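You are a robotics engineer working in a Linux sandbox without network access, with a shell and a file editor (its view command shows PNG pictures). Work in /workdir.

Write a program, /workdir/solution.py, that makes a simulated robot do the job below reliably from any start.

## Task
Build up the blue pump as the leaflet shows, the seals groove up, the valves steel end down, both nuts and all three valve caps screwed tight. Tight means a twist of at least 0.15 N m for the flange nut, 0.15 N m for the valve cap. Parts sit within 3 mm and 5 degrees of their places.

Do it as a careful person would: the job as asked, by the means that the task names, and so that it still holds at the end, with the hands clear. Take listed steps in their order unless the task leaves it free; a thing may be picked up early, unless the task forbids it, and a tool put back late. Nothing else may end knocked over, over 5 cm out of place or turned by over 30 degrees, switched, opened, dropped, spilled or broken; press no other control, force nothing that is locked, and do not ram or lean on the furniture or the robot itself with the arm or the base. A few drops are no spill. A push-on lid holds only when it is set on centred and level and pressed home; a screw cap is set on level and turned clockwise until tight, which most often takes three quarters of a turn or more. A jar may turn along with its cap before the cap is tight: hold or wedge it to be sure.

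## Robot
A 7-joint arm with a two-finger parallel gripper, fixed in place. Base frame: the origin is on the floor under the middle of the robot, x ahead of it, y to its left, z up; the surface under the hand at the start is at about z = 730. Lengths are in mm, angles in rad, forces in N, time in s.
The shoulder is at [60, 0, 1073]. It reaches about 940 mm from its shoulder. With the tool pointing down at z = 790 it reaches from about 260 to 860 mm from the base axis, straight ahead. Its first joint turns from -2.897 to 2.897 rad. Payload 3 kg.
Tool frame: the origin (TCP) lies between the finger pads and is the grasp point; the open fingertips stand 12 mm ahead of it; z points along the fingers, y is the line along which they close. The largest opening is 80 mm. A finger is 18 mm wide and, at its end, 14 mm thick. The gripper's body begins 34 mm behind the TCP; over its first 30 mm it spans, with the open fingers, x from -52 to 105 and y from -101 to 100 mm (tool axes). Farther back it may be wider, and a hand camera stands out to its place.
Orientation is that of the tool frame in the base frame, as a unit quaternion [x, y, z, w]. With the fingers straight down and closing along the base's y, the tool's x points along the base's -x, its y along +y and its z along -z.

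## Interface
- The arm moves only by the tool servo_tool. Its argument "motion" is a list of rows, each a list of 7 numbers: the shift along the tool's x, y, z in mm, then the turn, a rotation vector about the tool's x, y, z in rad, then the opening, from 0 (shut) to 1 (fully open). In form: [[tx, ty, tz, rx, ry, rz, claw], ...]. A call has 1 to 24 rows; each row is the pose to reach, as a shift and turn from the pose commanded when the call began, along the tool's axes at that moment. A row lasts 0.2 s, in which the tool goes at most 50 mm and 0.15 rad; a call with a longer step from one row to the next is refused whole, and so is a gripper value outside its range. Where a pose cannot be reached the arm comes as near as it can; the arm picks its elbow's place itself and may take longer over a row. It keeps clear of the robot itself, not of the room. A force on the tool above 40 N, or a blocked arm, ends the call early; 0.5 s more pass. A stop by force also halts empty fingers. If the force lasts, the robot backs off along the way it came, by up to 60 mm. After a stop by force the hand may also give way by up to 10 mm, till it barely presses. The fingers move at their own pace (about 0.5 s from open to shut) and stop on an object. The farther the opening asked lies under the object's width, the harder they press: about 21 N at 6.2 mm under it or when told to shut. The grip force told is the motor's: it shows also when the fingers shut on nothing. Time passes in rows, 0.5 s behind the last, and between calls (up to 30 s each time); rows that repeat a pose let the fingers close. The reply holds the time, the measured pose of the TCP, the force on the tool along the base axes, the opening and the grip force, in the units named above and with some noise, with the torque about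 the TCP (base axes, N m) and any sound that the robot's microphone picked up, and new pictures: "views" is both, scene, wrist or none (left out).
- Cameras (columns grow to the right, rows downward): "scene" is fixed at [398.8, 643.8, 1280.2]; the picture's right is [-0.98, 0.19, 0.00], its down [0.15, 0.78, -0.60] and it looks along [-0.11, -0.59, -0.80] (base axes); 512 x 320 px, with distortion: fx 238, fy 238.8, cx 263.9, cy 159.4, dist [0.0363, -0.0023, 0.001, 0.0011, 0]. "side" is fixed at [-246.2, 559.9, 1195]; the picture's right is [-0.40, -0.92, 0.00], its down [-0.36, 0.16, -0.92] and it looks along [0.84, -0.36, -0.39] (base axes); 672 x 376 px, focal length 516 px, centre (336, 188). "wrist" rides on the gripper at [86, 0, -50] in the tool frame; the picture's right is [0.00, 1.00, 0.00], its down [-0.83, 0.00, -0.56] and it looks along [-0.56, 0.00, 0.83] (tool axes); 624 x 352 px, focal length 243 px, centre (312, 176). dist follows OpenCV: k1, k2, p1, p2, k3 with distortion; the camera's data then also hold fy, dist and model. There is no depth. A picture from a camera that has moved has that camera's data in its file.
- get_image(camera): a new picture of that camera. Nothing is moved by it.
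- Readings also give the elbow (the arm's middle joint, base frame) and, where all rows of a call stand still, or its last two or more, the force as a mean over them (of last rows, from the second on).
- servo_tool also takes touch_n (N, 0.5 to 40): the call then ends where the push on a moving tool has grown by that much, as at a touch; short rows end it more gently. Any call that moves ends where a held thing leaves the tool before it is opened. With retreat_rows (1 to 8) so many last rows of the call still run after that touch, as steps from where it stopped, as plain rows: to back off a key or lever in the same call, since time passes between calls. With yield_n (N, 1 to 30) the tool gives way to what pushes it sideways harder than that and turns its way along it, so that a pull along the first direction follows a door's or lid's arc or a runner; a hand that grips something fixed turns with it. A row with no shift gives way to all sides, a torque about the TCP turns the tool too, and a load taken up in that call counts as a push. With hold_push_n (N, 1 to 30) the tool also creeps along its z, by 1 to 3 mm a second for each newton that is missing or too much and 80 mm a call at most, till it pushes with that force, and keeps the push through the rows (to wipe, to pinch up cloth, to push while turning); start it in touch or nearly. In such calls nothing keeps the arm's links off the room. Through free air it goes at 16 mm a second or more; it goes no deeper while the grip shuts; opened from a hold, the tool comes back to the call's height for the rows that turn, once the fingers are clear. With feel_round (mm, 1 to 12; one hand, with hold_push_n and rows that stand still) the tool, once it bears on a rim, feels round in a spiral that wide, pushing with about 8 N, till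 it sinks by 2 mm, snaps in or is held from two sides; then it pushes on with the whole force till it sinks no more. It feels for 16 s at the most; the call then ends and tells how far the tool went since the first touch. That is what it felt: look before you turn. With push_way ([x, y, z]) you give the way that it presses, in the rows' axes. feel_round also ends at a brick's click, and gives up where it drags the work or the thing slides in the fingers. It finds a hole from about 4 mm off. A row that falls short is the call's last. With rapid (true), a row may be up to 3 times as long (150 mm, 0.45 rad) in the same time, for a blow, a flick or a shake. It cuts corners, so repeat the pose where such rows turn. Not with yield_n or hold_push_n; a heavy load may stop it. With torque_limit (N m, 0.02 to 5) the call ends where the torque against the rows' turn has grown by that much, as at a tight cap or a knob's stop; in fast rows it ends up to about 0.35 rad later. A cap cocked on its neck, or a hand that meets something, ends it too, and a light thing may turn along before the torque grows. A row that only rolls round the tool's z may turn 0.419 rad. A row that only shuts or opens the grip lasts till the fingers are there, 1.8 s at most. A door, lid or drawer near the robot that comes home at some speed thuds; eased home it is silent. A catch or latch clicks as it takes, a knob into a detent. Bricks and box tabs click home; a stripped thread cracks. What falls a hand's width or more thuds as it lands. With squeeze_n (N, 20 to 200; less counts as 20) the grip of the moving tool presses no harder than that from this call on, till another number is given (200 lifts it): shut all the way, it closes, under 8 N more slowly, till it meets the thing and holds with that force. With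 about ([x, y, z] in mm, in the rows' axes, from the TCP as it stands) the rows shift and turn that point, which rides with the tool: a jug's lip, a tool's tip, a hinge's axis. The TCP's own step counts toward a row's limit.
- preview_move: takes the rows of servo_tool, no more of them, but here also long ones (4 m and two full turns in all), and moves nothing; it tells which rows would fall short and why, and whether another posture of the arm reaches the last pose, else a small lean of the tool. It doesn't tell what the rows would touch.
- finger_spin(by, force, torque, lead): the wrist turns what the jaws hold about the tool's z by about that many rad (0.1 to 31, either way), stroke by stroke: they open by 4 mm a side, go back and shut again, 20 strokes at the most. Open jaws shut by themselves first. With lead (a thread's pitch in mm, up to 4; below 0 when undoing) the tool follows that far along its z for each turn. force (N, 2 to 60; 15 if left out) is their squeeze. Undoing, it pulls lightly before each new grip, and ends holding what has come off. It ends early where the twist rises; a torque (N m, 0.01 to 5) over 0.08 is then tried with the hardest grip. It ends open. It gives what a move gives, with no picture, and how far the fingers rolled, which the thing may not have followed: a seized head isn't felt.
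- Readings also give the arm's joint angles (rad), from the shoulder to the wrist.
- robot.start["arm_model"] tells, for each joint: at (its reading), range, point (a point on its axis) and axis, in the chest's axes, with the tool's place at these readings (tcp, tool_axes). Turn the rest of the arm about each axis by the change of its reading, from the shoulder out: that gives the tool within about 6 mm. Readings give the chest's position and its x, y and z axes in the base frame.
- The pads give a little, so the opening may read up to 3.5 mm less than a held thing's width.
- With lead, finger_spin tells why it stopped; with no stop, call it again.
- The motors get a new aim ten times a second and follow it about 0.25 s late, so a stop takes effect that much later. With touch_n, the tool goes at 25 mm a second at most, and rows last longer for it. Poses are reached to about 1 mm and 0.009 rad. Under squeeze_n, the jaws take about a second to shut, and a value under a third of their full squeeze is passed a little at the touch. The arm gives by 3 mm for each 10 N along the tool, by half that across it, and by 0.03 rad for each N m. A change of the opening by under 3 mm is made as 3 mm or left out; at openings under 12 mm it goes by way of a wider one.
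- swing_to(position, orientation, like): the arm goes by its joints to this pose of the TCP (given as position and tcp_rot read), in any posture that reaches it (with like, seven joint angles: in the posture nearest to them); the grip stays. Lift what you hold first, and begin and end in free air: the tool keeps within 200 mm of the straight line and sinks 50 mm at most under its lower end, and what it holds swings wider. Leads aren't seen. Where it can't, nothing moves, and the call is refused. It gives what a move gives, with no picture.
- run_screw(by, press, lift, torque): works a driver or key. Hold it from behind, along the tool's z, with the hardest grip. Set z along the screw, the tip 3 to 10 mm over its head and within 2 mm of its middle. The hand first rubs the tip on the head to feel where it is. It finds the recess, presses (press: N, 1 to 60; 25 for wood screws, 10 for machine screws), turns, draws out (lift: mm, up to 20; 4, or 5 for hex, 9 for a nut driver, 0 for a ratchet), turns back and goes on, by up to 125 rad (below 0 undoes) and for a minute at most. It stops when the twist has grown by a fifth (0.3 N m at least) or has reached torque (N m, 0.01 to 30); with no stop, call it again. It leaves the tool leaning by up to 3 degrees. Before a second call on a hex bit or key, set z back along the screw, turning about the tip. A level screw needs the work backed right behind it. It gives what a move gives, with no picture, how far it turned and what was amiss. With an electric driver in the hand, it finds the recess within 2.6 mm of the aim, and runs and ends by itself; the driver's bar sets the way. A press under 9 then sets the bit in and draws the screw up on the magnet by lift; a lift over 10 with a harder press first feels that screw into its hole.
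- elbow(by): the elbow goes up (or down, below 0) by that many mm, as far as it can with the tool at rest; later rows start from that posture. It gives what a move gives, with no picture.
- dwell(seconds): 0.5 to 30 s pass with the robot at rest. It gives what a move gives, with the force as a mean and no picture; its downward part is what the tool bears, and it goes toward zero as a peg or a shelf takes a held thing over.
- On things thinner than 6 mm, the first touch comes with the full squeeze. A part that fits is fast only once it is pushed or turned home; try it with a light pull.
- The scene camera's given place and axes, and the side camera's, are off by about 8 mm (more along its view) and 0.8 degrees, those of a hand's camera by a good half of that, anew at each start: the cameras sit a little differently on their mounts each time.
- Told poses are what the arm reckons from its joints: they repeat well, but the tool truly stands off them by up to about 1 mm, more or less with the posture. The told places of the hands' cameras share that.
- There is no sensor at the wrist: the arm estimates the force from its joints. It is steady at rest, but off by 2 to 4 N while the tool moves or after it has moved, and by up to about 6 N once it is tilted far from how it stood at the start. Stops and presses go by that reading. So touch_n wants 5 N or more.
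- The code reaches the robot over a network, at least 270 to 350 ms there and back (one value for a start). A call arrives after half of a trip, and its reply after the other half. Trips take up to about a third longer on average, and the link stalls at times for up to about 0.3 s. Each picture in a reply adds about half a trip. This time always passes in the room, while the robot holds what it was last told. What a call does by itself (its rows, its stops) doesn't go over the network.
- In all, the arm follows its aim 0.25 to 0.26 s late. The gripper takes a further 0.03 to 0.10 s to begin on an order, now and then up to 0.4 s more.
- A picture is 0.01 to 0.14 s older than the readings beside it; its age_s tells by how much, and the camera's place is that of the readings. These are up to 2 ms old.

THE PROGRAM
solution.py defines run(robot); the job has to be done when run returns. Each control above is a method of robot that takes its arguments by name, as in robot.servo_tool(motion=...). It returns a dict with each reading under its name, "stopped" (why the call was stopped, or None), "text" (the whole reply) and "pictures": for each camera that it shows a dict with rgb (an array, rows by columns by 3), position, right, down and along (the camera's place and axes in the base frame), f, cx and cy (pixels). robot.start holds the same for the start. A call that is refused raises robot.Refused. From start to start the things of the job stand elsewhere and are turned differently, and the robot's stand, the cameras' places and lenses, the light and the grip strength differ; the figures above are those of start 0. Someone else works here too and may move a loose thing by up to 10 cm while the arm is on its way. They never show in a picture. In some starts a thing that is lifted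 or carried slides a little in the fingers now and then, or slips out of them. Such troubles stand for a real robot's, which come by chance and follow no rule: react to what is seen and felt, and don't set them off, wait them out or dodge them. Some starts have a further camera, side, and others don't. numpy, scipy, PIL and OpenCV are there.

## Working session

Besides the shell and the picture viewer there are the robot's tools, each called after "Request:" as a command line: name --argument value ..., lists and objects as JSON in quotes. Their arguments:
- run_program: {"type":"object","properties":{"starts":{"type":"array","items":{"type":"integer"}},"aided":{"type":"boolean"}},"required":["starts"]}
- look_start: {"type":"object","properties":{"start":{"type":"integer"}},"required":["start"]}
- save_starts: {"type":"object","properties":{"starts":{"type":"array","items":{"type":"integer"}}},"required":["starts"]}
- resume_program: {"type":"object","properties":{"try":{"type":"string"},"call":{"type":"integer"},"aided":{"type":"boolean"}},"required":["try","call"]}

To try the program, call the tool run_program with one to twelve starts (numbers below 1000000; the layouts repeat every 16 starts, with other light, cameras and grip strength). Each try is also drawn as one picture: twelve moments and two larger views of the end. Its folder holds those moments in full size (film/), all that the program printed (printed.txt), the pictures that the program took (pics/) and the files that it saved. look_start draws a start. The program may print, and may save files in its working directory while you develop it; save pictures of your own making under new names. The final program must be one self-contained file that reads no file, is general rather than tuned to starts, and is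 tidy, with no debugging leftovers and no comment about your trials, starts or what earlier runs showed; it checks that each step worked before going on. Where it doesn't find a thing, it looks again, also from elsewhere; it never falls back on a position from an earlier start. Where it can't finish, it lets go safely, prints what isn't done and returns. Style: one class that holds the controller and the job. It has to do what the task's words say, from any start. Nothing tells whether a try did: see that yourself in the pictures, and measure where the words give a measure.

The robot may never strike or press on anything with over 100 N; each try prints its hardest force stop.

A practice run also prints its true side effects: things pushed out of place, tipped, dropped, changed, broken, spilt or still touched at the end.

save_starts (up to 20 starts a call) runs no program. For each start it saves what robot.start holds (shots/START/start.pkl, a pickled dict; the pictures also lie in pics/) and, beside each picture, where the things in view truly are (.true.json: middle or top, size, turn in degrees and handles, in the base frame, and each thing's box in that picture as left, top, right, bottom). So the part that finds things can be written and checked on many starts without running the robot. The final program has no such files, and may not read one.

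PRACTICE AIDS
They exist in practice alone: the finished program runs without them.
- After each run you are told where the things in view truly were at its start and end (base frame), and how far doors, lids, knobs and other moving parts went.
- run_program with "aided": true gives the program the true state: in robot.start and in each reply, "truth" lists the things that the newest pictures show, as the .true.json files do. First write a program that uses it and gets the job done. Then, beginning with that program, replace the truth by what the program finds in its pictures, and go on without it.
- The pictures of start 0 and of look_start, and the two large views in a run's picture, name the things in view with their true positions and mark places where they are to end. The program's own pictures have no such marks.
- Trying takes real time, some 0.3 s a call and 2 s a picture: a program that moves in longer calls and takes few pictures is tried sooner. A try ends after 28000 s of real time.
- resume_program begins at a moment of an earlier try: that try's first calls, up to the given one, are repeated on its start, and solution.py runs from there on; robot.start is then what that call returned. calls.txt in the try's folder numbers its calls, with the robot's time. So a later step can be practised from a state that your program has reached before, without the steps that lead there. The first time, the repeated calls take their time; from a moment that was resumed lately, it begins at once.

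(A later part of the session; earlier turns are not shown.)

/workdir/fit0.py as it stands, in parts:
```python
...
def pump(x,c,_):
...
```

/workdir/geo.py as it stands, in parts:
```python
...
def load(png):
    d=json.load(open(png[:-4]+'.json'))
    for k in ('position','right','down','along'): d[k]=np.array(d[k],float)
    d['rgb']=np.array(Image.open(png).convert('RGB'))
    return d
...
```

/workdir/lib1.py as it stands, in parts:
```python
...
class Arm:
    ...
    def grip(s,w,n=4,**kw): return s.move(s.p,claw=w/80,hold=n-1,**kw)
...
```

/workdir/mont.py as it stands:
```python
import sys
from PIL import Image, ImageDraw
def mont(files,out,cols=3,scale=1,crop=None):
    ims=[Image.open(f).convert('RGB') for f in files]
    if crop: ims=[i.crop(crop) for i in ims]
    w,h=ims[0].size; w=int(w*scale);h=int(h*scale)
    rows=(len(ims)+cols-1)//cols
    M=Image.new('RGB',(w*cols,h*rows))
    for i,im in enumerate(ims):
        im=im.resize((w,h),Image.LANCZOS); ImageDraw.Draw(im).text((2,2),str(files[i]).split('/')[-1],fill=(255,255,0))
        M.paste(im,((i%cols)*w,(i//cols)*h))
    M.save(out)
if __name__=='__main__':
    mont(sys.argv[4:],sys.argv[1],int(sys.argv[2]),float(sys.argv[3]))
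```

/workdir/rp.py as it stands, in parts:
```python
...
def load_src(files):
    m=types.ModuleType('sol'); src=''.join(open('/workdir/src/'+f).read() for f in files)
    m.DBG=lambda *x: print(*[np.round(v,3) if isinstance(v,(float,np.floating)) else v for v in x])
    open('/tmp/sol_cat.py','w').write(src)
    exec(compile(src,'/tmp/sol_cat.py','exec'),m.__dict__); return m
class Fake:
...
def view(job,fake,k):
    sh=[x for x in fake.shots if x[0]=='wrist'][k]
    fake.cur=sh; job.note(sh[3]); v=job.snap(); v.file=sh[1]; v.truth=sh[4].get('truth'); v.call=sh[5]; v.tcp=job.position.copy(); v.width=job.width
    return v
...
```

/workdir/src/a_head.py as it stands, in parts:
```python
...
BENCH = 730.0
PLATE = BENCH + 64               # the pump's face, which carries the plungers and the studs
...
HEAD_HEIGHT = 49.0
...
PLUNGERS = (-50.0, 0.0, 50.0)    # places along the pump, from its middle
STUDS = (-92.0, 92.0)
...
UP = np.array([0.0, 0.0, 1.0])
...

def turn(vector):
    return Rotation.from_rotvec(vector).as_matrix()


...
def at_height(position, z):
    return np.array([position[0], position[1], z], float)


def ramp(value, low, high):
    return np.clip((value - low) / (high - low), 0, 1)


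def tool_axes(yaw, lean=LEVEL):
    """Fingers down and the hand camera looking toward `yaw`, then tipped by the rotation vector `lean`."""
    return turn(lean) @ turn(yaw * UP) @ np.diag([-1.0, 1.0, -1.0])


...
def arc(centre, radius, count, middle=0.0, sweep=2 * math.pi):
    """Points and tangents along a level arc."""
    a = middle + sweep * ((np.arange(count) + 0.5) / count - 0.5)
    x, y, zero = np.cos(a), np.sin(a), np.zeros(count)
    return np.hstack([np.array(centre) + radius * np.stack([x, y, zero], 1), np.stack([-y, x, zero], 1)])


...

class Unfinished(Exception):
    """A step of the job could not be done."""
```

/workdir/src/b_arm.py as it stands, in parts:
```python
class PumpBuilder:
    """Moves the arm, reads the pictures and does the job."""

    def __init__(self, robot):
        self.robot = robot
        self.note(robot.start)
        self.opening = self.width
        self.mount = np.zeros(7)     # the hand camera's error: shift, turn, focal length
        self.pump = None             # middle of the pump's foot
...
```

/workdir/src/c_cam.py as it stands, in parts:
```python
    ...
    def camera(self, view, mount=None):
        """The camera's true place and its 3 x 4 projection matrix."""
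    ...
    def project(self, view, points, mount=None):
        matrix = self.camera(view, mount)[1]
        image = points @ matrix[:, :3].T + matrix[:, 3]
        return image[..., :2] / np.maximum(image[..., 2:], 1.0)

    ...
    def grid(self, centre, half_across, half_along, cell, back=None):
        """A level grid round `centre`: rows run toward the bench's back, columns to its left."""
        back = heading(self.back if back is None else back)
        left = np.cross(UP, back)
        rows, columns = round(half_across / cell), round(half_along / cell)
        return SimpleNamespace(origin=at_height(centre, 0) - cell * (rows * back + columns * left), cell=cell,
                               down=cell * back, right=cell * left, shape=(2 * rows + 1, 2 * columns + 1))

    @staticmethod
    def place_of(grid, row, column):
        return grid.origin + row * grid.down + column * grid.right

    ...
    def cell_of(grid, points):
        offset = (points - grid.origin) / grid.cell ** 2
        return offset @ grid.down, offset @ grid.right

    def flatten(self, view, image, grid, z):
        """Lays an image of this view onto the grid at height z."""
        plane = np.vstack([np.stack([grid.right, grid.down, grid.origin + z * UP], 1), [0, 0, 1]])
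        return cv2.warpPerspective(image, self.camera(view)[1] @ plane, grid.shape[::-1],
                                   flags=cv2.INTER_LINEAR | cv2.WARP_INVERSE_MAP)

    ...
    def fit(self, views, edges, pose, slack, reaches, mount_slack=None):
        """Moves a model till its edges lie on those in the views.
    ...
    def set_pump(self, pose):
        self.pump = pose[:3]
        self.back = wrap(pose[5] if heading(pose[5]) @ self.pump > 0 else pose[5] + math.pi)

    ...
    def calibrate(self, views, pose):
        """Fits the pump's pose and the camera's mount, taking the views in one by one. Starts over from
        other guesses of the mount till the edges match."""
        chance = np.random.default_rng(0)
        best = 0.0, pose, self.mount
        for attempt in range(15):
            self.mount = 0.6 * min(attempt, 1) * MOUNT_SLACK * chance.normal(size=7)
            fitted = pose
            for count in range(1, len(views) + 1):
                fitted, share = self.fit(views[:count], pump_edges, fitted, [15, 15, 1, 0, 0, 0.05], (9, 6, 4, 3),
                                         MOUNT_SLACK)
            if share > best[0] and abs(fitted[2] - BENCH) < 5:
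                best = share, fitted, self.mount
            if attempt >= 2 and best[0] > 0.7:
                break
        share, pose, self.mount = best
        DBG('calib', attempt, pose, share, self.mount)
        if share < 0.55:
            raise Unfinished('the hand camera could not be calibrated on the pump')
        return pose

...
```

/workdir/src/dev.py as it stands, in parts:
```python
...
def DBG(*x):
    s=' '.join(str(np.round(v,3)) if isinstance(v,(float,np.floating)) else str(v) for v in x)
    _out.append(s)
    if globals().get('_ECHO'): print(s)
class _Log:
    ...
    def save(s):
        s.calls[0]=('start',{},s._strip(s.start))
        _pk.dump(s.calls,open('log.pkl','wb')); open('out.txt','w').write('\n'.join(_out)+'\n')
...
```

View /workdir/v/m.png

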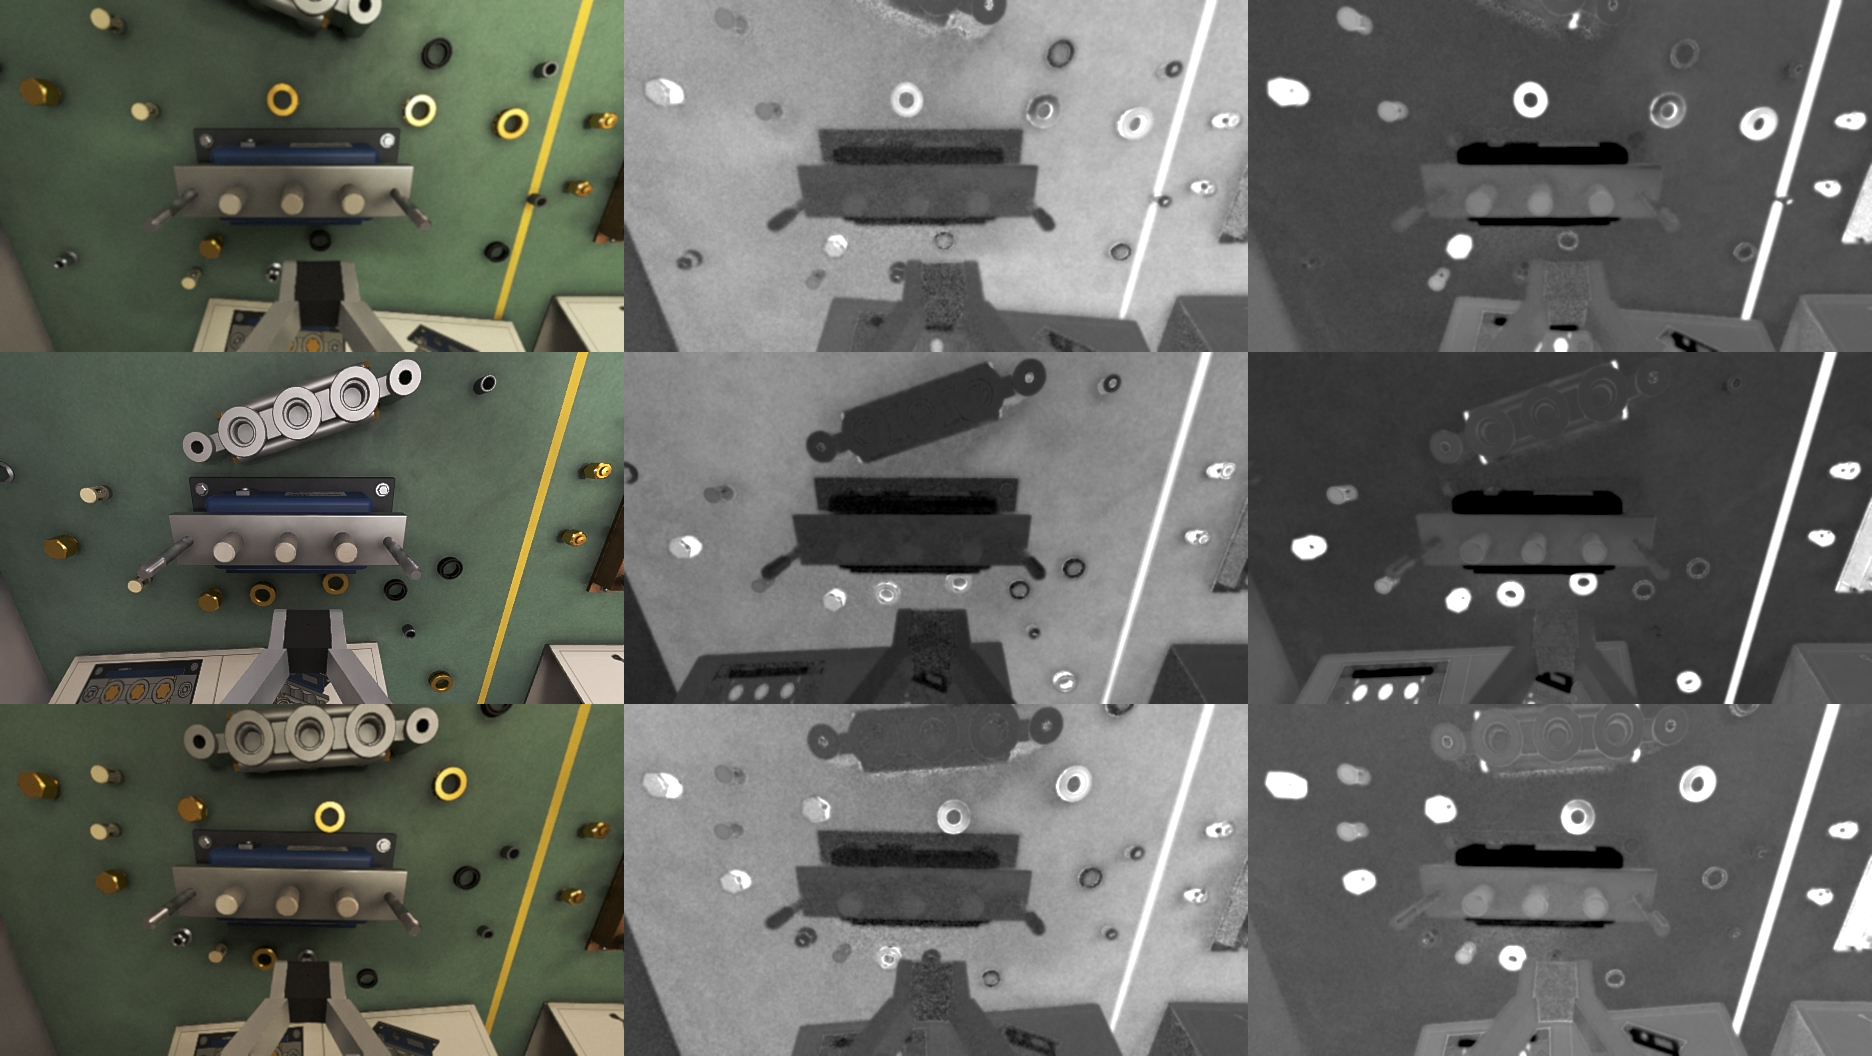

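```bash
cd /workdir && python3 - <<'EOF'
import pickle,re
c=pickle.load(open('runs/023_start12/log.pkl','rb'))
for x in c[-6:]:
    if x[0]=='servo_tool': print(len(x[1]['motion']),x[2]['position'],x[2]['joint angles'],x[2]['text'][:330].replace('\n',' | '))
print([k for k in c[-2][2]])
for s in range(16):
    import os
    run=f'runs/023_start{s}' if os.path.exists(f'runs/023_start{s}') else f'runs/022_start{s}'
    for i,x in enumerate(pickle.load(open(run+'/log.pkl','rb'))):
        t=x[2].get('text','')
        if 'short' in t or 'reach' in t: print(s,i,[l for l in t.split('\n') if 'short' in l or 'reach' in l][0][:300])
EOF
```

```text
3 [392.7, 491.9, 929.1] [-1.543, -0.284, 2.566, 2.342, 0.281, 0.133, -3.124] time_s: 71.6 | position: [392.7, 491.9, 929.1] | tcp_rot: [0.901, 0.374, 0.202, -0.087] | wrist_force: [-2.3, -0.8, -0.8] | moment: [0.22, -0.3, -0.18] | gripper_width: 0.0 | grasp_force: 33.8 | joint angles: [-1.543, -0.284, 2.566, 2.342, 0.281, 0.133, -3.124] | elbow: [101.0, 155.9, 1357.0] | joints allow a turn about the tool's z of: [5.76, -0
4 [512.3, 372.1, 930.3] [-2.112, -0.229, 2.862, 2.36, 0.525, 0.124, -3.663] time_s: 74.4 | position: [512.3, 372.1, 930.3] | tcp_rot: [0.9, 0.373, 0.209, -0.083] | wrist_force: [0.1, -1.1, -0.7] | moment: [0.19, 0.01, 0.0] | gripper_width: 0.0 | grasp_force: 32.9 | joint angles: [-2.112, -0.229, 2.862, 2.36, 0.525, 0.124, -3.663] | elbow: [155.9, 116.2, 1362.9] | joints allow a turn about the tool's z of: [6.283, 0.0] | ch
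4 [512.4, 372.2, 931.6] [-2.112, -0.225, 2.862, 2.361, 0.52, 0.126, -3.66] time_s: 76.6 | position: [512.4, 372.2, 931.6] | tcp_rot: [0.9, 0.373, 0.209, -0.083] | wrist_force: [0.6, -0.4, -0.9] | moment: [0.11, 0.02, -0.02] | gripper_width: 0.0 | grasp_force: 33.5 | joint angles: [-2.112, -0.225, 2.862, 2.361, 0.52, 0.126, -3.66] | elbow: [156.0, 114.9, 1363.1] | out of reach, approached as far as the arm can: row 1 (ro
['stopped', 'text', 'time_s', 'position', 'tcp_rot', 'wrist_force', 'moment', 'gripper_width', 'grasp_force', 'joint angles', 'elbow', 'out of reach, approached as far as the arm can', "joints allow a turn about the tool's z of", 'chest position', 'chest axes', 'truth', 'pictures']
10 54 out of reach, approached as far as the arm can: row 2 (row 2: joint 1, 3, 7 at its end (1 is at the shoulder); short by 9.0 mm and 0.017 rad)
10 56 out of reach, approached as far as the arm can: row 1 (row 1: joint 1, 7 at its end (1 is at the shoulder); short by 34.0 mm and 0.017 rad)
12 56 out of reach, approached as far as the arm can: row 1 (row 1: joint 3, 7 at its end (1 is at the shoulder); short by 43.0 mm and 0.017 rad)
```

```bash
cd /workdir && python3 - <<'EOF'
import pickle,os,numpy as np
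np.set_printoptions(precision=2,suppress=True,linewidth=220)
c=pickle.load(open('runs/023_start12/log.pkl','rb'))
am=c[0][2]['arm_model']; print(str(am)[:1500])
for s in (12,10,1,9,2):
    run=f'runs/023_start{s}' if os.path.exists(f'runs/023_start{s}') else f'runs/022_start{s}'
    J=np.array([x[2]['joint angles'] for x in pickle.load(open(run+'/log.pkl','rb')) if x[0]=='servo_tool'])
    print(s,'q3',J[:,2]); print('  q7',J[:,6])
EOF
```

```text
{'at': [0.41801, -0.22113, 0.00489, 2.24449, 0.00122, 1.11806, 0.42185], 'range': [[-2.86234, 2.86234], [-1.72788, 1.72788], [-2.86234, 2.86234], [0.10472, 3.03687], [-2.86234, 2.86234], [-0.57596, 3.12414], [-3.64774, 2.07694]], 'point': [[60.0, 0.0, 0.0], [60.0, 0.0, 0.0], [-3.4, -28.1, 308.3], [70.0, 4.9, 326.4], [417.9, 161.3, 232.7], [417.9, 161.3, 232.7], [498.2, 197.3, 125.7]], 'axis': [[0.0, 0.0, 1.0], [-0.4059, 0.9139, 0.0], [-0.2005, -0.089, 0.9756], [-0.4102, 0.912, -0.0011], [0.8204, 0.3685, -0.4373], [-0.4097, 0.9122, 0.0], [0.0002, 0.0001, -1.0]], 'slides': [False, False, False, False, False, False, False], 'tcp': [498.2, 197.3, 25.7], 'tool_axes': [[-1.0, -0.0003, -0.0002], [-0.0003, 1.0, 0.0001], [0.0002, 0.0001, -1.0]]}
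12 q3 [ 0.11  0.11  0.07  0.19  0.21  0.26  0.33  0.28  0.12  0.12  0.1  -0.11 -0.26 -0.26 -0.28 -0.29 -0.34 -0.13 -0.02 -0.03 -0.15 -0.31 -0.06  1.23  1.97  2.22  2.57  2.86  2.86]
  q7 [-0.   -0.1   0.69 -0.93 -1.18 -2.43 -3.38 -3.23 -1.59 -1.6  -1.71 -0.19  1.36  1.2   1.23  1.27 -0.4  -0.09  0.2   0.15 -0.12 -0.4  -1.85 -3.63 -3.   -2.54 -3.12 -3.66 -3.66]
10 q3 [-0.1  -0.17 -0.21 -0.11 -0.1  -0.05  1.42  1.15  0.91  0.79  0.86  0.58  0.36  0.34  0.36  0.38  0.31  0.54  0.7   0.75  0.57  0.46  0.79  1.22  1.68  2.13  2.46  2.8   2.79]
  q7 [ 0.02 -0.27  0.48 -1.13 -1.33 -2.67 -3.   -2.98 -1.52 -1.43 -1.63 -0.17  1.33  1.3   1.26  1.22 -0.5  -0.33 -0.1   0.14 -0.13 -0.33 -1.83 -3.51 -3.09 -2.65 -3.62 -3.65 -3.66]
1 q3 [-0.13 -0.18 -0.24 -0.09 -0.08  0.04  0.14  0.12 -0.05 -0.09 -0.11 -0.31 -0.56 -0.52 -0.57 -0.62 -0.6  -0.42 -0.21 -0.29 -0.4  -0.52 -0.24  0.8   0.94  1.    0.7   0.78  0.88]
  q7 [ 0.01 -0.13  0.65 -0.94 -1.21 -2.44 -3.3  -3.23 -1.61 -1.64 -1.74 -0.22  1.24  1.08  1.15  1.22 -0.41 -0.07  0.2   0.1  -0.16 -0.46 -1.87 -3.64 -3.31 -2.58 -2.21 -2.66 -3.07]
9 q3 [0.41 0.41 0.33 0.53 0.51 0.77 0.99 0.83 0.6  0.55 0.58 0.32 0.04 0.03 0.03 0.04 0.15 0.27 0.45 0.39 0.29 0.2  0.55 0.93 1.16 1.32 0.78 0.89 0.9 ]
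  q7 [ 0.08 -0.24  0.54 -1.06 -1.37 -2.5  -3.23 -3.19 -1.68 -1.64 -1.76 -0.3   1.15  1.07  1.07  1.06 -0.56 -0.34 -0.11 -0.01 -0.25 -0.47 -1.9  -3.55 -3.25 -2.96 -2.69 -3.08 -3.44]
2 q3 [-0.97 -0.89 -0.99 -0.73 -0.8  -0.45 -0.23 -0.31 -0.56 -0.51 -0.55 -0.83 -1.07 -0.99 -1.06 -1.13 -1.02 -1.08 -1.   -0.82 -0.88 -0.87 -0.6   0.41  0.48  0.45  0.32  0.45  0.57]
  q7 [-0.18 -0.43  0.28 -1.26 -1.58 -2.67 -3.54 -3.44 -1.92 -1.95 -2.   -0.57  0.86  0.76  0.79  0.82 -0.72 -0.37 -0.07 -0.18 -0.44 -0.67 -2.06 -3.64 -3.24 -2.72 -2.63 -3.02 -3.37]
```

```bash
cd /workdir && cat > t8.py <<'EOF'
from rp import *
import time
S=load_src(['a_head.py','b_arm.py','c_cam.py'])
D=pickle.load(open('v/ds.pkl','rb'))
def tones(view):
    r,g,b=cv2.split(np.log(cv2.GaussianBlur(view.rgb.astype(np.float32),(0,0),0.7)+6))
    return cv2.merge([(r+g+b)/3,g-(r+b)/2,r-b])
def blur(x,s):
    h,w=x.shape[:2]
    return cv2.resize(cv2.GaussianBlur(cv2.resize(x,(w//4,h//4),interpolation=cv2.INTER_AREA),(0,0),s/4),(w,h),interpolation=cv2.INTER_LINEAR)
def contrast(view,mat):
    T=tones(view)
    w=((abs(T[...,1]-mat[1]-0.02)<0.08)&(abs(T[...,2]-mat[2])<0.16)).astype(np.float32)
    w0=cv2.erode(w,np.ones((3,3)))*view.clear
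    w=w0
    prior=T.copy(); prior[...,1:]=mat[1:]
    for s in (16,9):
        bg=(blur(T*w[...,None],s)+0.02*prior)/(blur(w,s)[...,None]+0.02)
        rel=T-bg; un=np.linalg.norm(rel/np.float32([0.33,0.065,0.15]),axis=2)
        w=w0*cv2.erode((un<1).astype(np.float32),np.ones((3,3))); prior=bg
    return S.ramp(un,0.7,1.3).astype(np.float32),rel
if __name__=='__main__':
  rows=[]
  for s,k in ((12,19),(2,25),(9,19),(7,22)):
    d=D[s]; job=S.PumpBuilder(Fake(d['run'])); job.set_pump(d['pose']); job.mount=d['mount']
    g=job.grid(job.pump,150,220,4)
    F=np.concatenate([job.flatten(v,tones(v),g,730)[job.flatten(v,v.clear,g,730)>0] for v in d['views'][:7]])
    F=F[F[:,1]>0.06]; mat=np.median(F,0); print(mat)
    v=d['views'][k]; t=time.time(); so,rel=contrast(v,mat); print(time.time()-t)
    def im(x,lo,hi): return cv2.cvtColor((255*S.ramp(x,lo,hi)).astype(np.uint8),cv2.COLOR_GRAY2RGB)
    rows.append(np.hstack([v.rgb,im(so,0,1)]))
  Image.fromarray(np.vstack(rows)).save('v/m.png')
EOF
python3 t8.py
```

```text
[4.412 0.189 0.096]
0.0233609676361084
[4.362 0.13  0.027]
0.016760587692260742
[4.19  0.165 0.149]
0.016594886779785156
[4.414 0.146 0.035]
0.017050504684448242
```

View /workdir/v/m.png

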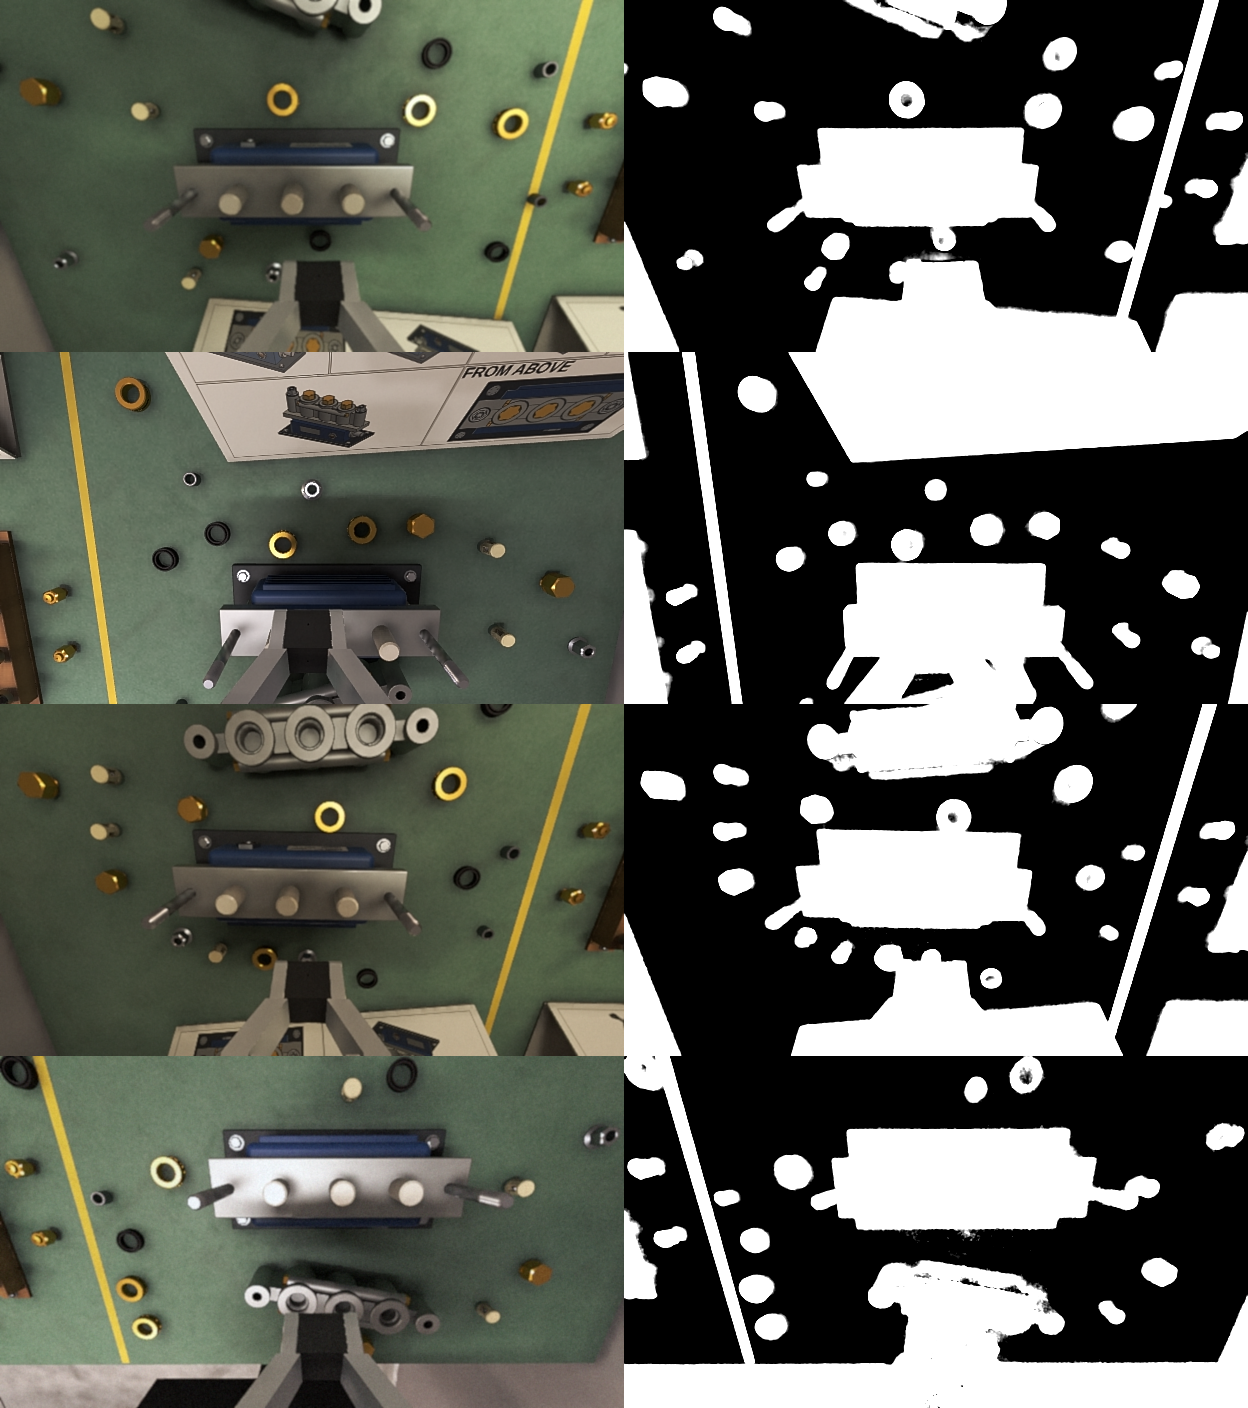

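```bash
cd /workdir && for r in 006 010 011 012 013 014 015 016 017 018 019 020; do echo -n "$r:$(ls runs/${r}_start1/pics/*_wrist.png | wc -l) "; done; echo; python3 - <<'EOF'
import glob,json,numpy as np
from mont import mont
F=[]
for f in sorted(glob.glob('runs/0[01][0-9]_start1/pics/*_wrist.json')+glob.glob('runs/020_start1/pics/*_wrist.json')):
    if f[5:8]<'006' or 'true' in f: continue
    j=json.load(open(f)); z=j['position'][2]
    if z<850: F.append((f[:-5]+'.png',round(z)))
print(len(F),[z for f,z in F])
mont([f for f,z in F][:24],'v/m.png',6,1,(182,90,442,330))
EOF
```

```text
006:19 010:45 011:14 012:16 013:40 014:7 015:8 016:12 017:13 018:11 019:41 020:19 
69 [824, 823, 826, 839, 838, 828, 810, 790, 791, 790, 790, 790, 790, 790, 790, 790, 790, 790, 789, 790, 796, 790, 797, 791, 796, 791, 797, 791, 796, 790, 796, 790, 797, 790, 791, 791, 790, 790, 790, 790, 847, 847, 817, 817, 827, 793, 802, 803, 802, 800, 847, 835, 832, 830, 826, 823, 820, 814, 843, 814, 814, 814, 843, 814, 814, 813, 839, 815, 815]
```

View /workdir/v/m.png

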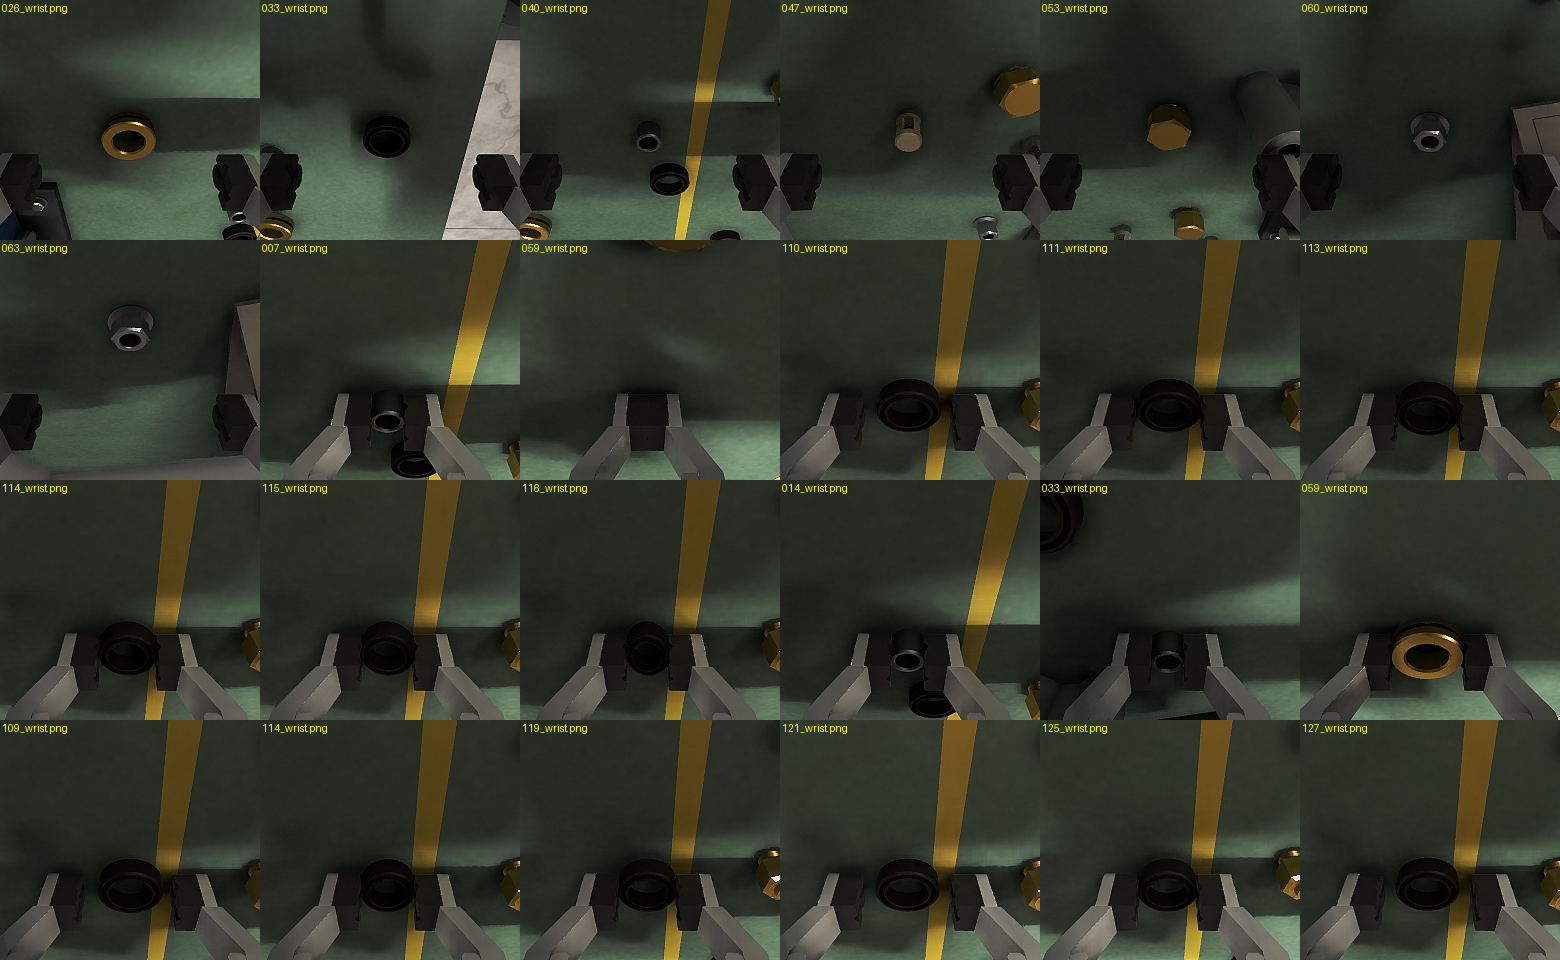

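```bash
cd /workdir && python3 - <<'EOF'
s=open('src/a_head.py').read()
s=s.replace('''class Unfinished(Exception):
    """A step of the job could not be done."""


''','')
s=s.replace('''

def turn(vector):''','''

def kind(name, count, rings, bore, grip, colour):
    """A kind of small part. `rings` gives radius and height from its foot to its top; `grip` gives the TCP's
    height above its foot and the opening that the jaws read when they hold it."""
    return SimpleNamespace(name=name, count=count, rings=rings, radius=rings[0][0], height=rings[-1][1], bore=bore,
                           grip_height=grip[0], grip_width=grip[1], colour=colour)


DOWEL = kind('dowel', 2, ((7.5, 0), (7.5, 12)), 5.3, (14.0, 14.0), 'grey')
RETAINER = kind('retainer', 3, ((16, 0), (16, 10)), 9.3, (14.0, 31.0), 'brass')
SEAL = kind('seal', 3, ((14, 0), (14, 8)), 9.25, (13.5, 26.0), 'black')
NUT = kind('nut', 2, ((12, 0), (12, 2.5), (9, 2.6), (9, 14)), 5.0, (17.0, 16.2), 'grey')
VALVE = kind('valve', 3, ((8, 0), (8, 5), (7, 5.1), (7, 24)), 0, (27.0, 14.6), 'cream')
CAP = kind('cap', 3, ((13, 0), (13, 19)), 0, (20.0, 23.2), 'brass')
JET = kind('jet', 0, ((7, 0), (9, 7), (9, 13), (6, 20)), 0, (0, 0), 'brass')    # lies about, but is not the pump's
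SMALL = (DOWEL, RETAINER, SEAL, NUT, VALVE, CAP, JET)
HEAD = kind('head', 1, ((24, 0), (24, HEAD_HEIGHT)), 0, (41.0, 47.2), 'grey')


def turn(vector):''',1)
s=s.replace('''def tool_axes(''','''def blur(image, sigma):
    """A wide Gaussian blur, worked out at a quarter of the size."""
    small = cv2.resize(image, None, fx=0.25, fy=0.25, interpolation=cv2.INTER_AREA)
    return cv2.resize(cv2.GaussianBlur(small, (0, 0), sigma / 4), image.shape[1::-1])


def disc(radius):
    size = 2 * round(radius) + 1
    return cv2.getStructuringElement(cv2.MORPH_ELLIPSE, (size, size))


def box(half_x, half_y, low, high):
    return np.array([(x, y, z) for x in (-half_x, half_x) for y in (-half_y, half_y) for z in (low, high)], float)


def post(y, radius, low, high):
    return np.vstack([arc((0, y, z), radius, 10)[:, :3] for z in (low, high)])


def tool_axes(''',1)
s=s.replace('''class PumpBuilder''','''def head_edges(eye):
    """Edges on top of the head, in the same axes."""
    bosses = [arc((0, y, HEAD_HEIGHT), radius, 24) for y in PLUNGERS for radius in (20, 12)]
    ears = [arc((0, y, HEAD_HEIGHT), radius, 16) for y in STUDS for radius in (12.5, 5.4)]
    return np.vstack(bosses + ears)


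def pump_solids():
    """Convex bodies that make up the bare pump."""
    return [box(52, 112, 0, 7), box(39, 92, 0, 42), box(25, 107, 0, 64), box(12, 122, 0, 45),
            *[post(y, 9.5, 64, 92) for y in PLUNGERS], *[post(y, 5.5, 64, 127) for y in STUDS]]


def head_solids(foot):
    return [box(25, 77, foot, foot + HEAD_HEIGHT), *[post(y, 13.5, foot, foot + HEAD_HEIGHT) for y in STUDS],
            box(9, 92, foot, foot + HEAD_HEIGHT)]


class PumpBuilder''',1) if 'class PumpBuilder' in s else s+'''def head_edges(eye):
    """Edges on top of the head, in the same axes."""
    bosses = [arc((0, y, HEAD_HEIGHT), radius, 24) for y in PLUNGERS for radius in (20, 12)]
    ears = [arc((0, y, HEAD_HEIGHT), radius, 16) for y in STUDS for radius in (12.5, 5.4)]
    return np.vstack(bosses + ears)


def pump_solids():
    """Convex bodies that make up the bare pump."""
    return [box(52, 112, 0, 7), box(39, 92, 0, 42), box(25, 107, 0, 64), box(12, 122, 0, 45),
            *[post(y, 9.5, 64, 92) for y in PLUNGERS], *[post(y, 5.5, 64, 127) for y in STUDS]]


def head_solids(foot):
    return [box(25, 77, foot, foot + HEAD_HEIGHT), *[post(y, 13.5, foot, foot + HEAD_HEIGHT) for y in STUDS],
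            box(9, 92, foot, foot + HEAD_HEIGHT)]


'''
open('src/a_head.py','w').write(s)
s=open('src/c_cam.py').read().replace('Unfinished','RuntimeError'); open('src/c_cam.py','w').write(s)
EOF
cat > src/d_see.py <<'EOF'
    # ---------------------------------------------------------------- bench

    @staticmethod
    def tones(view):
        """Lightness, greenness and warmth of each pixel."""
        red, green, blue = cv2.split(np.log(cv2.GaussianBlur(view.rgb.astype(np.float32), (0, 0), 0.7) + 6))
        return cv2.merge([(red + green + blue) / 3, green - (red + blue) / 2, red - blue])

    def learn_mat(self, views):
        """Takes the mat's colour from round the pump."""
        grid = self.grid(self.pump, 150, 220, 4.0)
        tones = np.concatenate([self.flatten(view, self.tones(view), grid, BENCH)
                                [self.flatten(view, view.clear, grid, BENCH) > 0] for view in views])
        self.mat = np.median(tones[tones[:, 1] > 0.06], 0)

    def contrast(self, view):
        """Gives the view `tone`, the colour against that of the mat near by, and `solid`: 1 where it is no mat."""
        if hasattr(view, 'solid'):
            return
        tones = self.tones(view)
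        greenish = (abs(tones[..., 1] - self.mat[1] - 0.02) < 0.08) & (abs(tones[..., 2] - self.mat[2]) < 0.16)
        weight = greenish = cv2.erode(greenish.astype(np.float32), disc(1)) * view.clear
        mat = tones.copy()
        mat[..., 1:] = self.mat[1:]
        for sigma in (16, 9):
            mat = (blur(tones * weight[..., None], sigma) + 0.02 * mat) / (blur(weight, sigma)[..., None] + 0.02)
            unlike = np.linalg.norm((tones - mat) / np.float32([0.33, 0.065, 0.15]), axis=2)
            weight = greenish * cv2.erode((unlike < 1).astype(np.float32), disc(1))
        view.tone, view.solid = tones - mat, ramp(unlike, 0.8, 1.5).astype(np.float32)

    def cover(self, view, solids, place, yaw):
        """Takes what these bodies hide out of the view's `open` area."""
        for solid in solids:
            pixels = self.project(view, at_height(place, BENCH) + solid @ turn(yaw * UP).T)
            hull = cv2.convexHull(np.round(np.clip(pixels, -9000, 9000)).astype(np.int32))
            cv2.fillConvexPoly(view.open, hull, 0)
            cv2.polylines(view.open, [hull], True, 0, 4)

    def merged(self, views, image, grid, z):
        """The mean of `image(view)` over the views that see a cell, and the count of these views."""
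        total, count = 0, 0
        for view in views:
            seen = self.flatten(view, view.open, grid, z)
            total, count = total + seen * self.flatten(view, image(view), grid, z), count + seen
        return total / np.maximum(count, 0.5), count

    def learn_tape(self, views):
        """Finds the yellow lines on the mat."""
        yellow, _ = self.merged(views, lambda view: np.float32(view.tone[..., 2] > 0.4), self.bench, BENCH)
        lines = cv2.morphologyEx(np.uint8(yellow > 0.6), cv2.MORPH_CLOSE, np.ones((25, 1)))
        lines = cv2.morphologyEx(lines, cv2.MORPH_OPEN, np.ones((130, 1)))
        self.tape = cv2.dilate(lines, np.ones((81, 3))).astype(np.float32)

    def uncover(self, view):
        """Gives the view `open`: 1 where it can tell whether something lies on the bench."""
        self.contrast(view)
        view.open = view.clear.astype(np.float32)
        self.cover(view, pump_solids() + (head_solids(PLATE - BENCH) if self.head_on else []), self.pump, self.back)

    def hide_tape(self, view):
        tape = cv2.warpPerspective(self.tape, self.homography(view, self.bench, BENCH), view.open.shape[::-1])
        view.open[(tape > 0.1) & (view.tone[..., 2] > 0.05) & (view.tone[..., 0] > -0.1)] = 0

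    def find_head(self, views, grid):
        """The head, if these views show it: pale rings 49 mm above the bench."""
        pale, _ = self.merged(views, lambda view: np.clip(view.tone[..., 0], -0.5, 0.6) * view.solid
                              - ramp(view.tone[..., 2], 0.25, 0.5), grid, BENCH + HEAD_HEIGHT)
        x, y = np.meshgrid(*[np.arange(-120, 121, grid.cell)] * 2, indexing='ij')
        guesses = []
        for turned in np.radians(np.arange(-90, 90, 4)):
            across, along = x * math.cos(turned) + y * math.sin(turned), y * math.cos(turned) - x * math.sin(turned)
            boss, ear = [np.min([np.hypot(across, along - at) for at in ats], 0) for ats in (PLUNGERS, STUDS)]
            rings, holes, around = [zone / zone.sum() for zone in (
                (abs(boss - 16) < 4) | (abs(ear - 9) < 3.5), ear < 4.5,
                (abs(boss - 30) < 5) & (abs(across) > 25) | (abs(ear - 19) < 5) & (abs(along) > 78))]
            merit = cv2.filter2D(pale, -1, np.float32(rings - 0.3 * holes - 0.7 * around))
            cell = np.unravel_index(merit.argmax(), merit.shape)
            guesses.append((merit[cell], [*self.place_of(grid, *cell)[:2], BENCH, 0, 0, self.back + turned]))
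        for merit, guess in sorted(guesses, reverse=True)[:8]:
            pose, share = self.fit(views, head_edges, guess, [5, 5, 0, 0, 0, 0.06], (4, 3, 2))
            DBG('head', merit, pose, share)
            if share > 0.55:
                return SimpleNamespace(kind=HEAD, place=pose[:3], yaw=pose[5])
        return None

    def blobs(self, views, grid):
        """Places where all views agree that something small stands on the mat."""
        solid, count = self.merged(views, lambda view: view.solid, grid, BENCH + 3)
        known = np.float32(count > 0.5)
        solid = ramp(solid, 0.55, 0.9) * known
        reach = np.hypot(*np.meshgrid(*[np.arange(-12, 13) * grid.cell] * 2))
        merit = 0
        for radius in (7.5, 10, 13, 16):
            inner, outer = [cv2.filter2D(solid, -1, np.float32(zone / zone.sum()))
                            / np.maximum(cv2.filter2D(known, -1, np.float32(zone / zone.sum())), 0.4)
                            for zone in (reach < radius, abs(reach - radius - 4.5) < 2.5)]
            merit = np.maximum(merit, inner - 1.2 * outer)
        peaks = (merit > 0.45) & (merit == cv2.dilate(merit, disc(16 / grid.cell)))
        return [self.place_of(grid, *cell) + BENCH * UP for cell in np.argwhere(peaks)]

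    def outline_match(self, views, place, kind):
        """How many square mm of blob an upright part of this kind explains, and where it stands best."""
        grid, play = self.grid(place, 64, 64, 1.0), 6
        rings = np.vstack([arc(place + z * UP, radius + 0.8, 20)[:, :3] for radius, z in kind.rings])
        gain = 0
        for view in views:
            eye = self.camera(view)[0]
            shadow = eye + (rings - eye) * ((eye[2] - BENCH) / (eye[2] - rings[:, 2:]))
            corners = np.stack(self.cell_of(grid, shadow)[::-1], 1) - play
            outline = np.zeros(np.array(grid.shape) - 2 * play, np.uint8)
            cv2.fillConvexPoly(outline, cv2.convexHull(np.int32(corners * 16)), 255, cv2.LINE_8, 4)
            signed = self.flatten(view, (2 * view.solid - 1) * view.open, grid, BENCH)
            gain = gain + cv2.matchTemplate(signed, np.float32(outline) / 255, cv2.TM_CCORR) / len(views)
        row, column = np.unravel_index(gain.argmax(), gain.shape)
        return gain[row, column], place + (row - play) * grid.down + (column - play) * grid.right

    def sample(self, view, image, points):
        pixels = self.project(view, points).astype(np.float32)
        return cv2.remap(image, pixels[None], None, cv2.INTER_LINEAR)[0]

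    def top_tone(self, views, place, kind, radius):
        ring = arc(place + kind.height * UP, radius, 16)[:, :3]
        return np.median([self.sample(view, view.tone, ring).mean(0) for view in views], 0)

    def witnesses(self, views, place):
        """The views that show this place best."""
        ring = np.vstack([arc(place + z * UP, 10, 8)[:, :3] for z in (0, 16)])
        rated = [(np.mean(self.sample(view, view.open, ring)), math.dist(view.eye, place), view) for view in views]
        rated = [(seen - distance / 1000, view) for seen, distance, view in rated
                 if seen > 0.45 and math.dist(view.eye[:2], place[:2]) < 1.5 * (view.eye[2] - BENCH)]
        return [view for _, view in sorted(rated, key=lambda pair: -pair[0])[:8]]
EOF
python3 - <<'EOF'
s=open('/workdir/src/c_cam.py').read()
old=s[s.index("    def flatten("):s.index("    @staticmethod\n    def nearest_edges")]
new='''    def homography(self, view, grid, z):
        plane = np.vstack([np.stack([grid.right, grid.down, grid.origin + z * UP], 1), [0, 0, 1]])
        return self.camera(view)[1] @ plane

    def flatten(self, view, image, grid, z):
        """Lays an image of this view onto the grid at height z."""
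        return cv2.warpPerspective(image, self.homography(view, grid, z), grid.shape[::-1],
                                   flags=cv2.INTER_LINEAR | cv2.WARP_INVERSE_MAP)

'''
open('/workdir/src/c_cam.py','w').write(s.replace(old,new))
EOF
cat > t9.py <<'EOF'
from rp import *
import time
S=load_src(['a_head.py','b_arm.py','c_cam.py','d_see.py']); S.DBG=lambda *a:None
D=pickle.load(open('v/ds.pkl','rb'))
NM={'hollow dowel':'dowel','seal retainer':'retainer','cup seal':'seal','flange nut':'nut','cage valve':'valve','valve cap':'cap','alloy pump head':'head'}
ims=[];F=[]
for s,d in D.items():
    t=time.time()
    job=S.PumpBuilder(Fake(d['run'])); job.set_pump(d['pose']); job.mount=d['mount']; job.head_on=False
    V=d['views'][1:7]+d['views'][15:]
    job.learn_mat(V[:6]); job.bench=job.grid(job.pump,350,440,2.0)
    for v in V: job.uncover(v)
    job.learn_tape(V)
    head=job.find_head(V,job.bench)
    for v in V: job.hide_tape(v); job.cover(v,S.head_solids(0),head.place,head.yaw)
    B=job.blobs(V,job.bench)
    T=[(NM[x['name']],np.array(x['centre'])) for x in d['truth']]
    solid,count=job.merged(V,lambda v:v.solid,job.bench,733)
    im=cv2.cvtColor((solid*200*(count>0.5)+60*(count<=0.5)).astype(np.uint8),cv2.COLOR_GRAY2RGB)
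    miss=[(n,c) for n,c in T[1:] if min(np.hypot(*(b-c)[:2]) for b in B)>5]
    for b in B:
        r,c=job.cell_of(job.bench,b); cv2.circle(im,(int(c),int(r)),11,(255,0,0),1)
        W=job.witnesses(V,b)
        n,c=min(T,key=lambda x:np.hypot(*(b-x[1])[:2])); 
        if np.hypot(*(b-c)[:2])>6: n='?'
        if not W: print('no witness',n); continue
        G=[job.outline_match(W,b,k) for k in S.SMALL]; k=int(np.argmax([g[0] for g in G])); K=S.SMALL[k]
        top=K.rings[-1][0]
        F.append((s,n,b,c,len(W),G,k,job.top_tone(W,G[k][1],K,(top+K.bore)/2),job.top_tone(W,G[k][1],K,2)))
    ims.append(im[::-1,::-1])
    print(s,'head err',(head.place-T[0][1])[:2],round((np.degrees(head.yaw)+90-d['truth'][0]['yaw']+90)%180-90,1),len(B),'miss',miss,round(time.time()-t,1))
pickle.dump(F,open('v/F.pkl','wb'))
Image.fromarray(np.vstack([np.hstack(ims[i:i+4]) for i in (0,4,8,12)])).save('v/m.png')
EOF
python3 t9.py
```

```text
Traceback (most recent call last):
  File "/workdir/t9.py", line 15, in <module>
    for v in V: job.hide_tape(v); job.cover(v,S.head_solids(0),head.place,head.yaw)
                                                               ^^^^^^^^^^
AttributeError: 'NoneType' object has no attribute 'place'
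```

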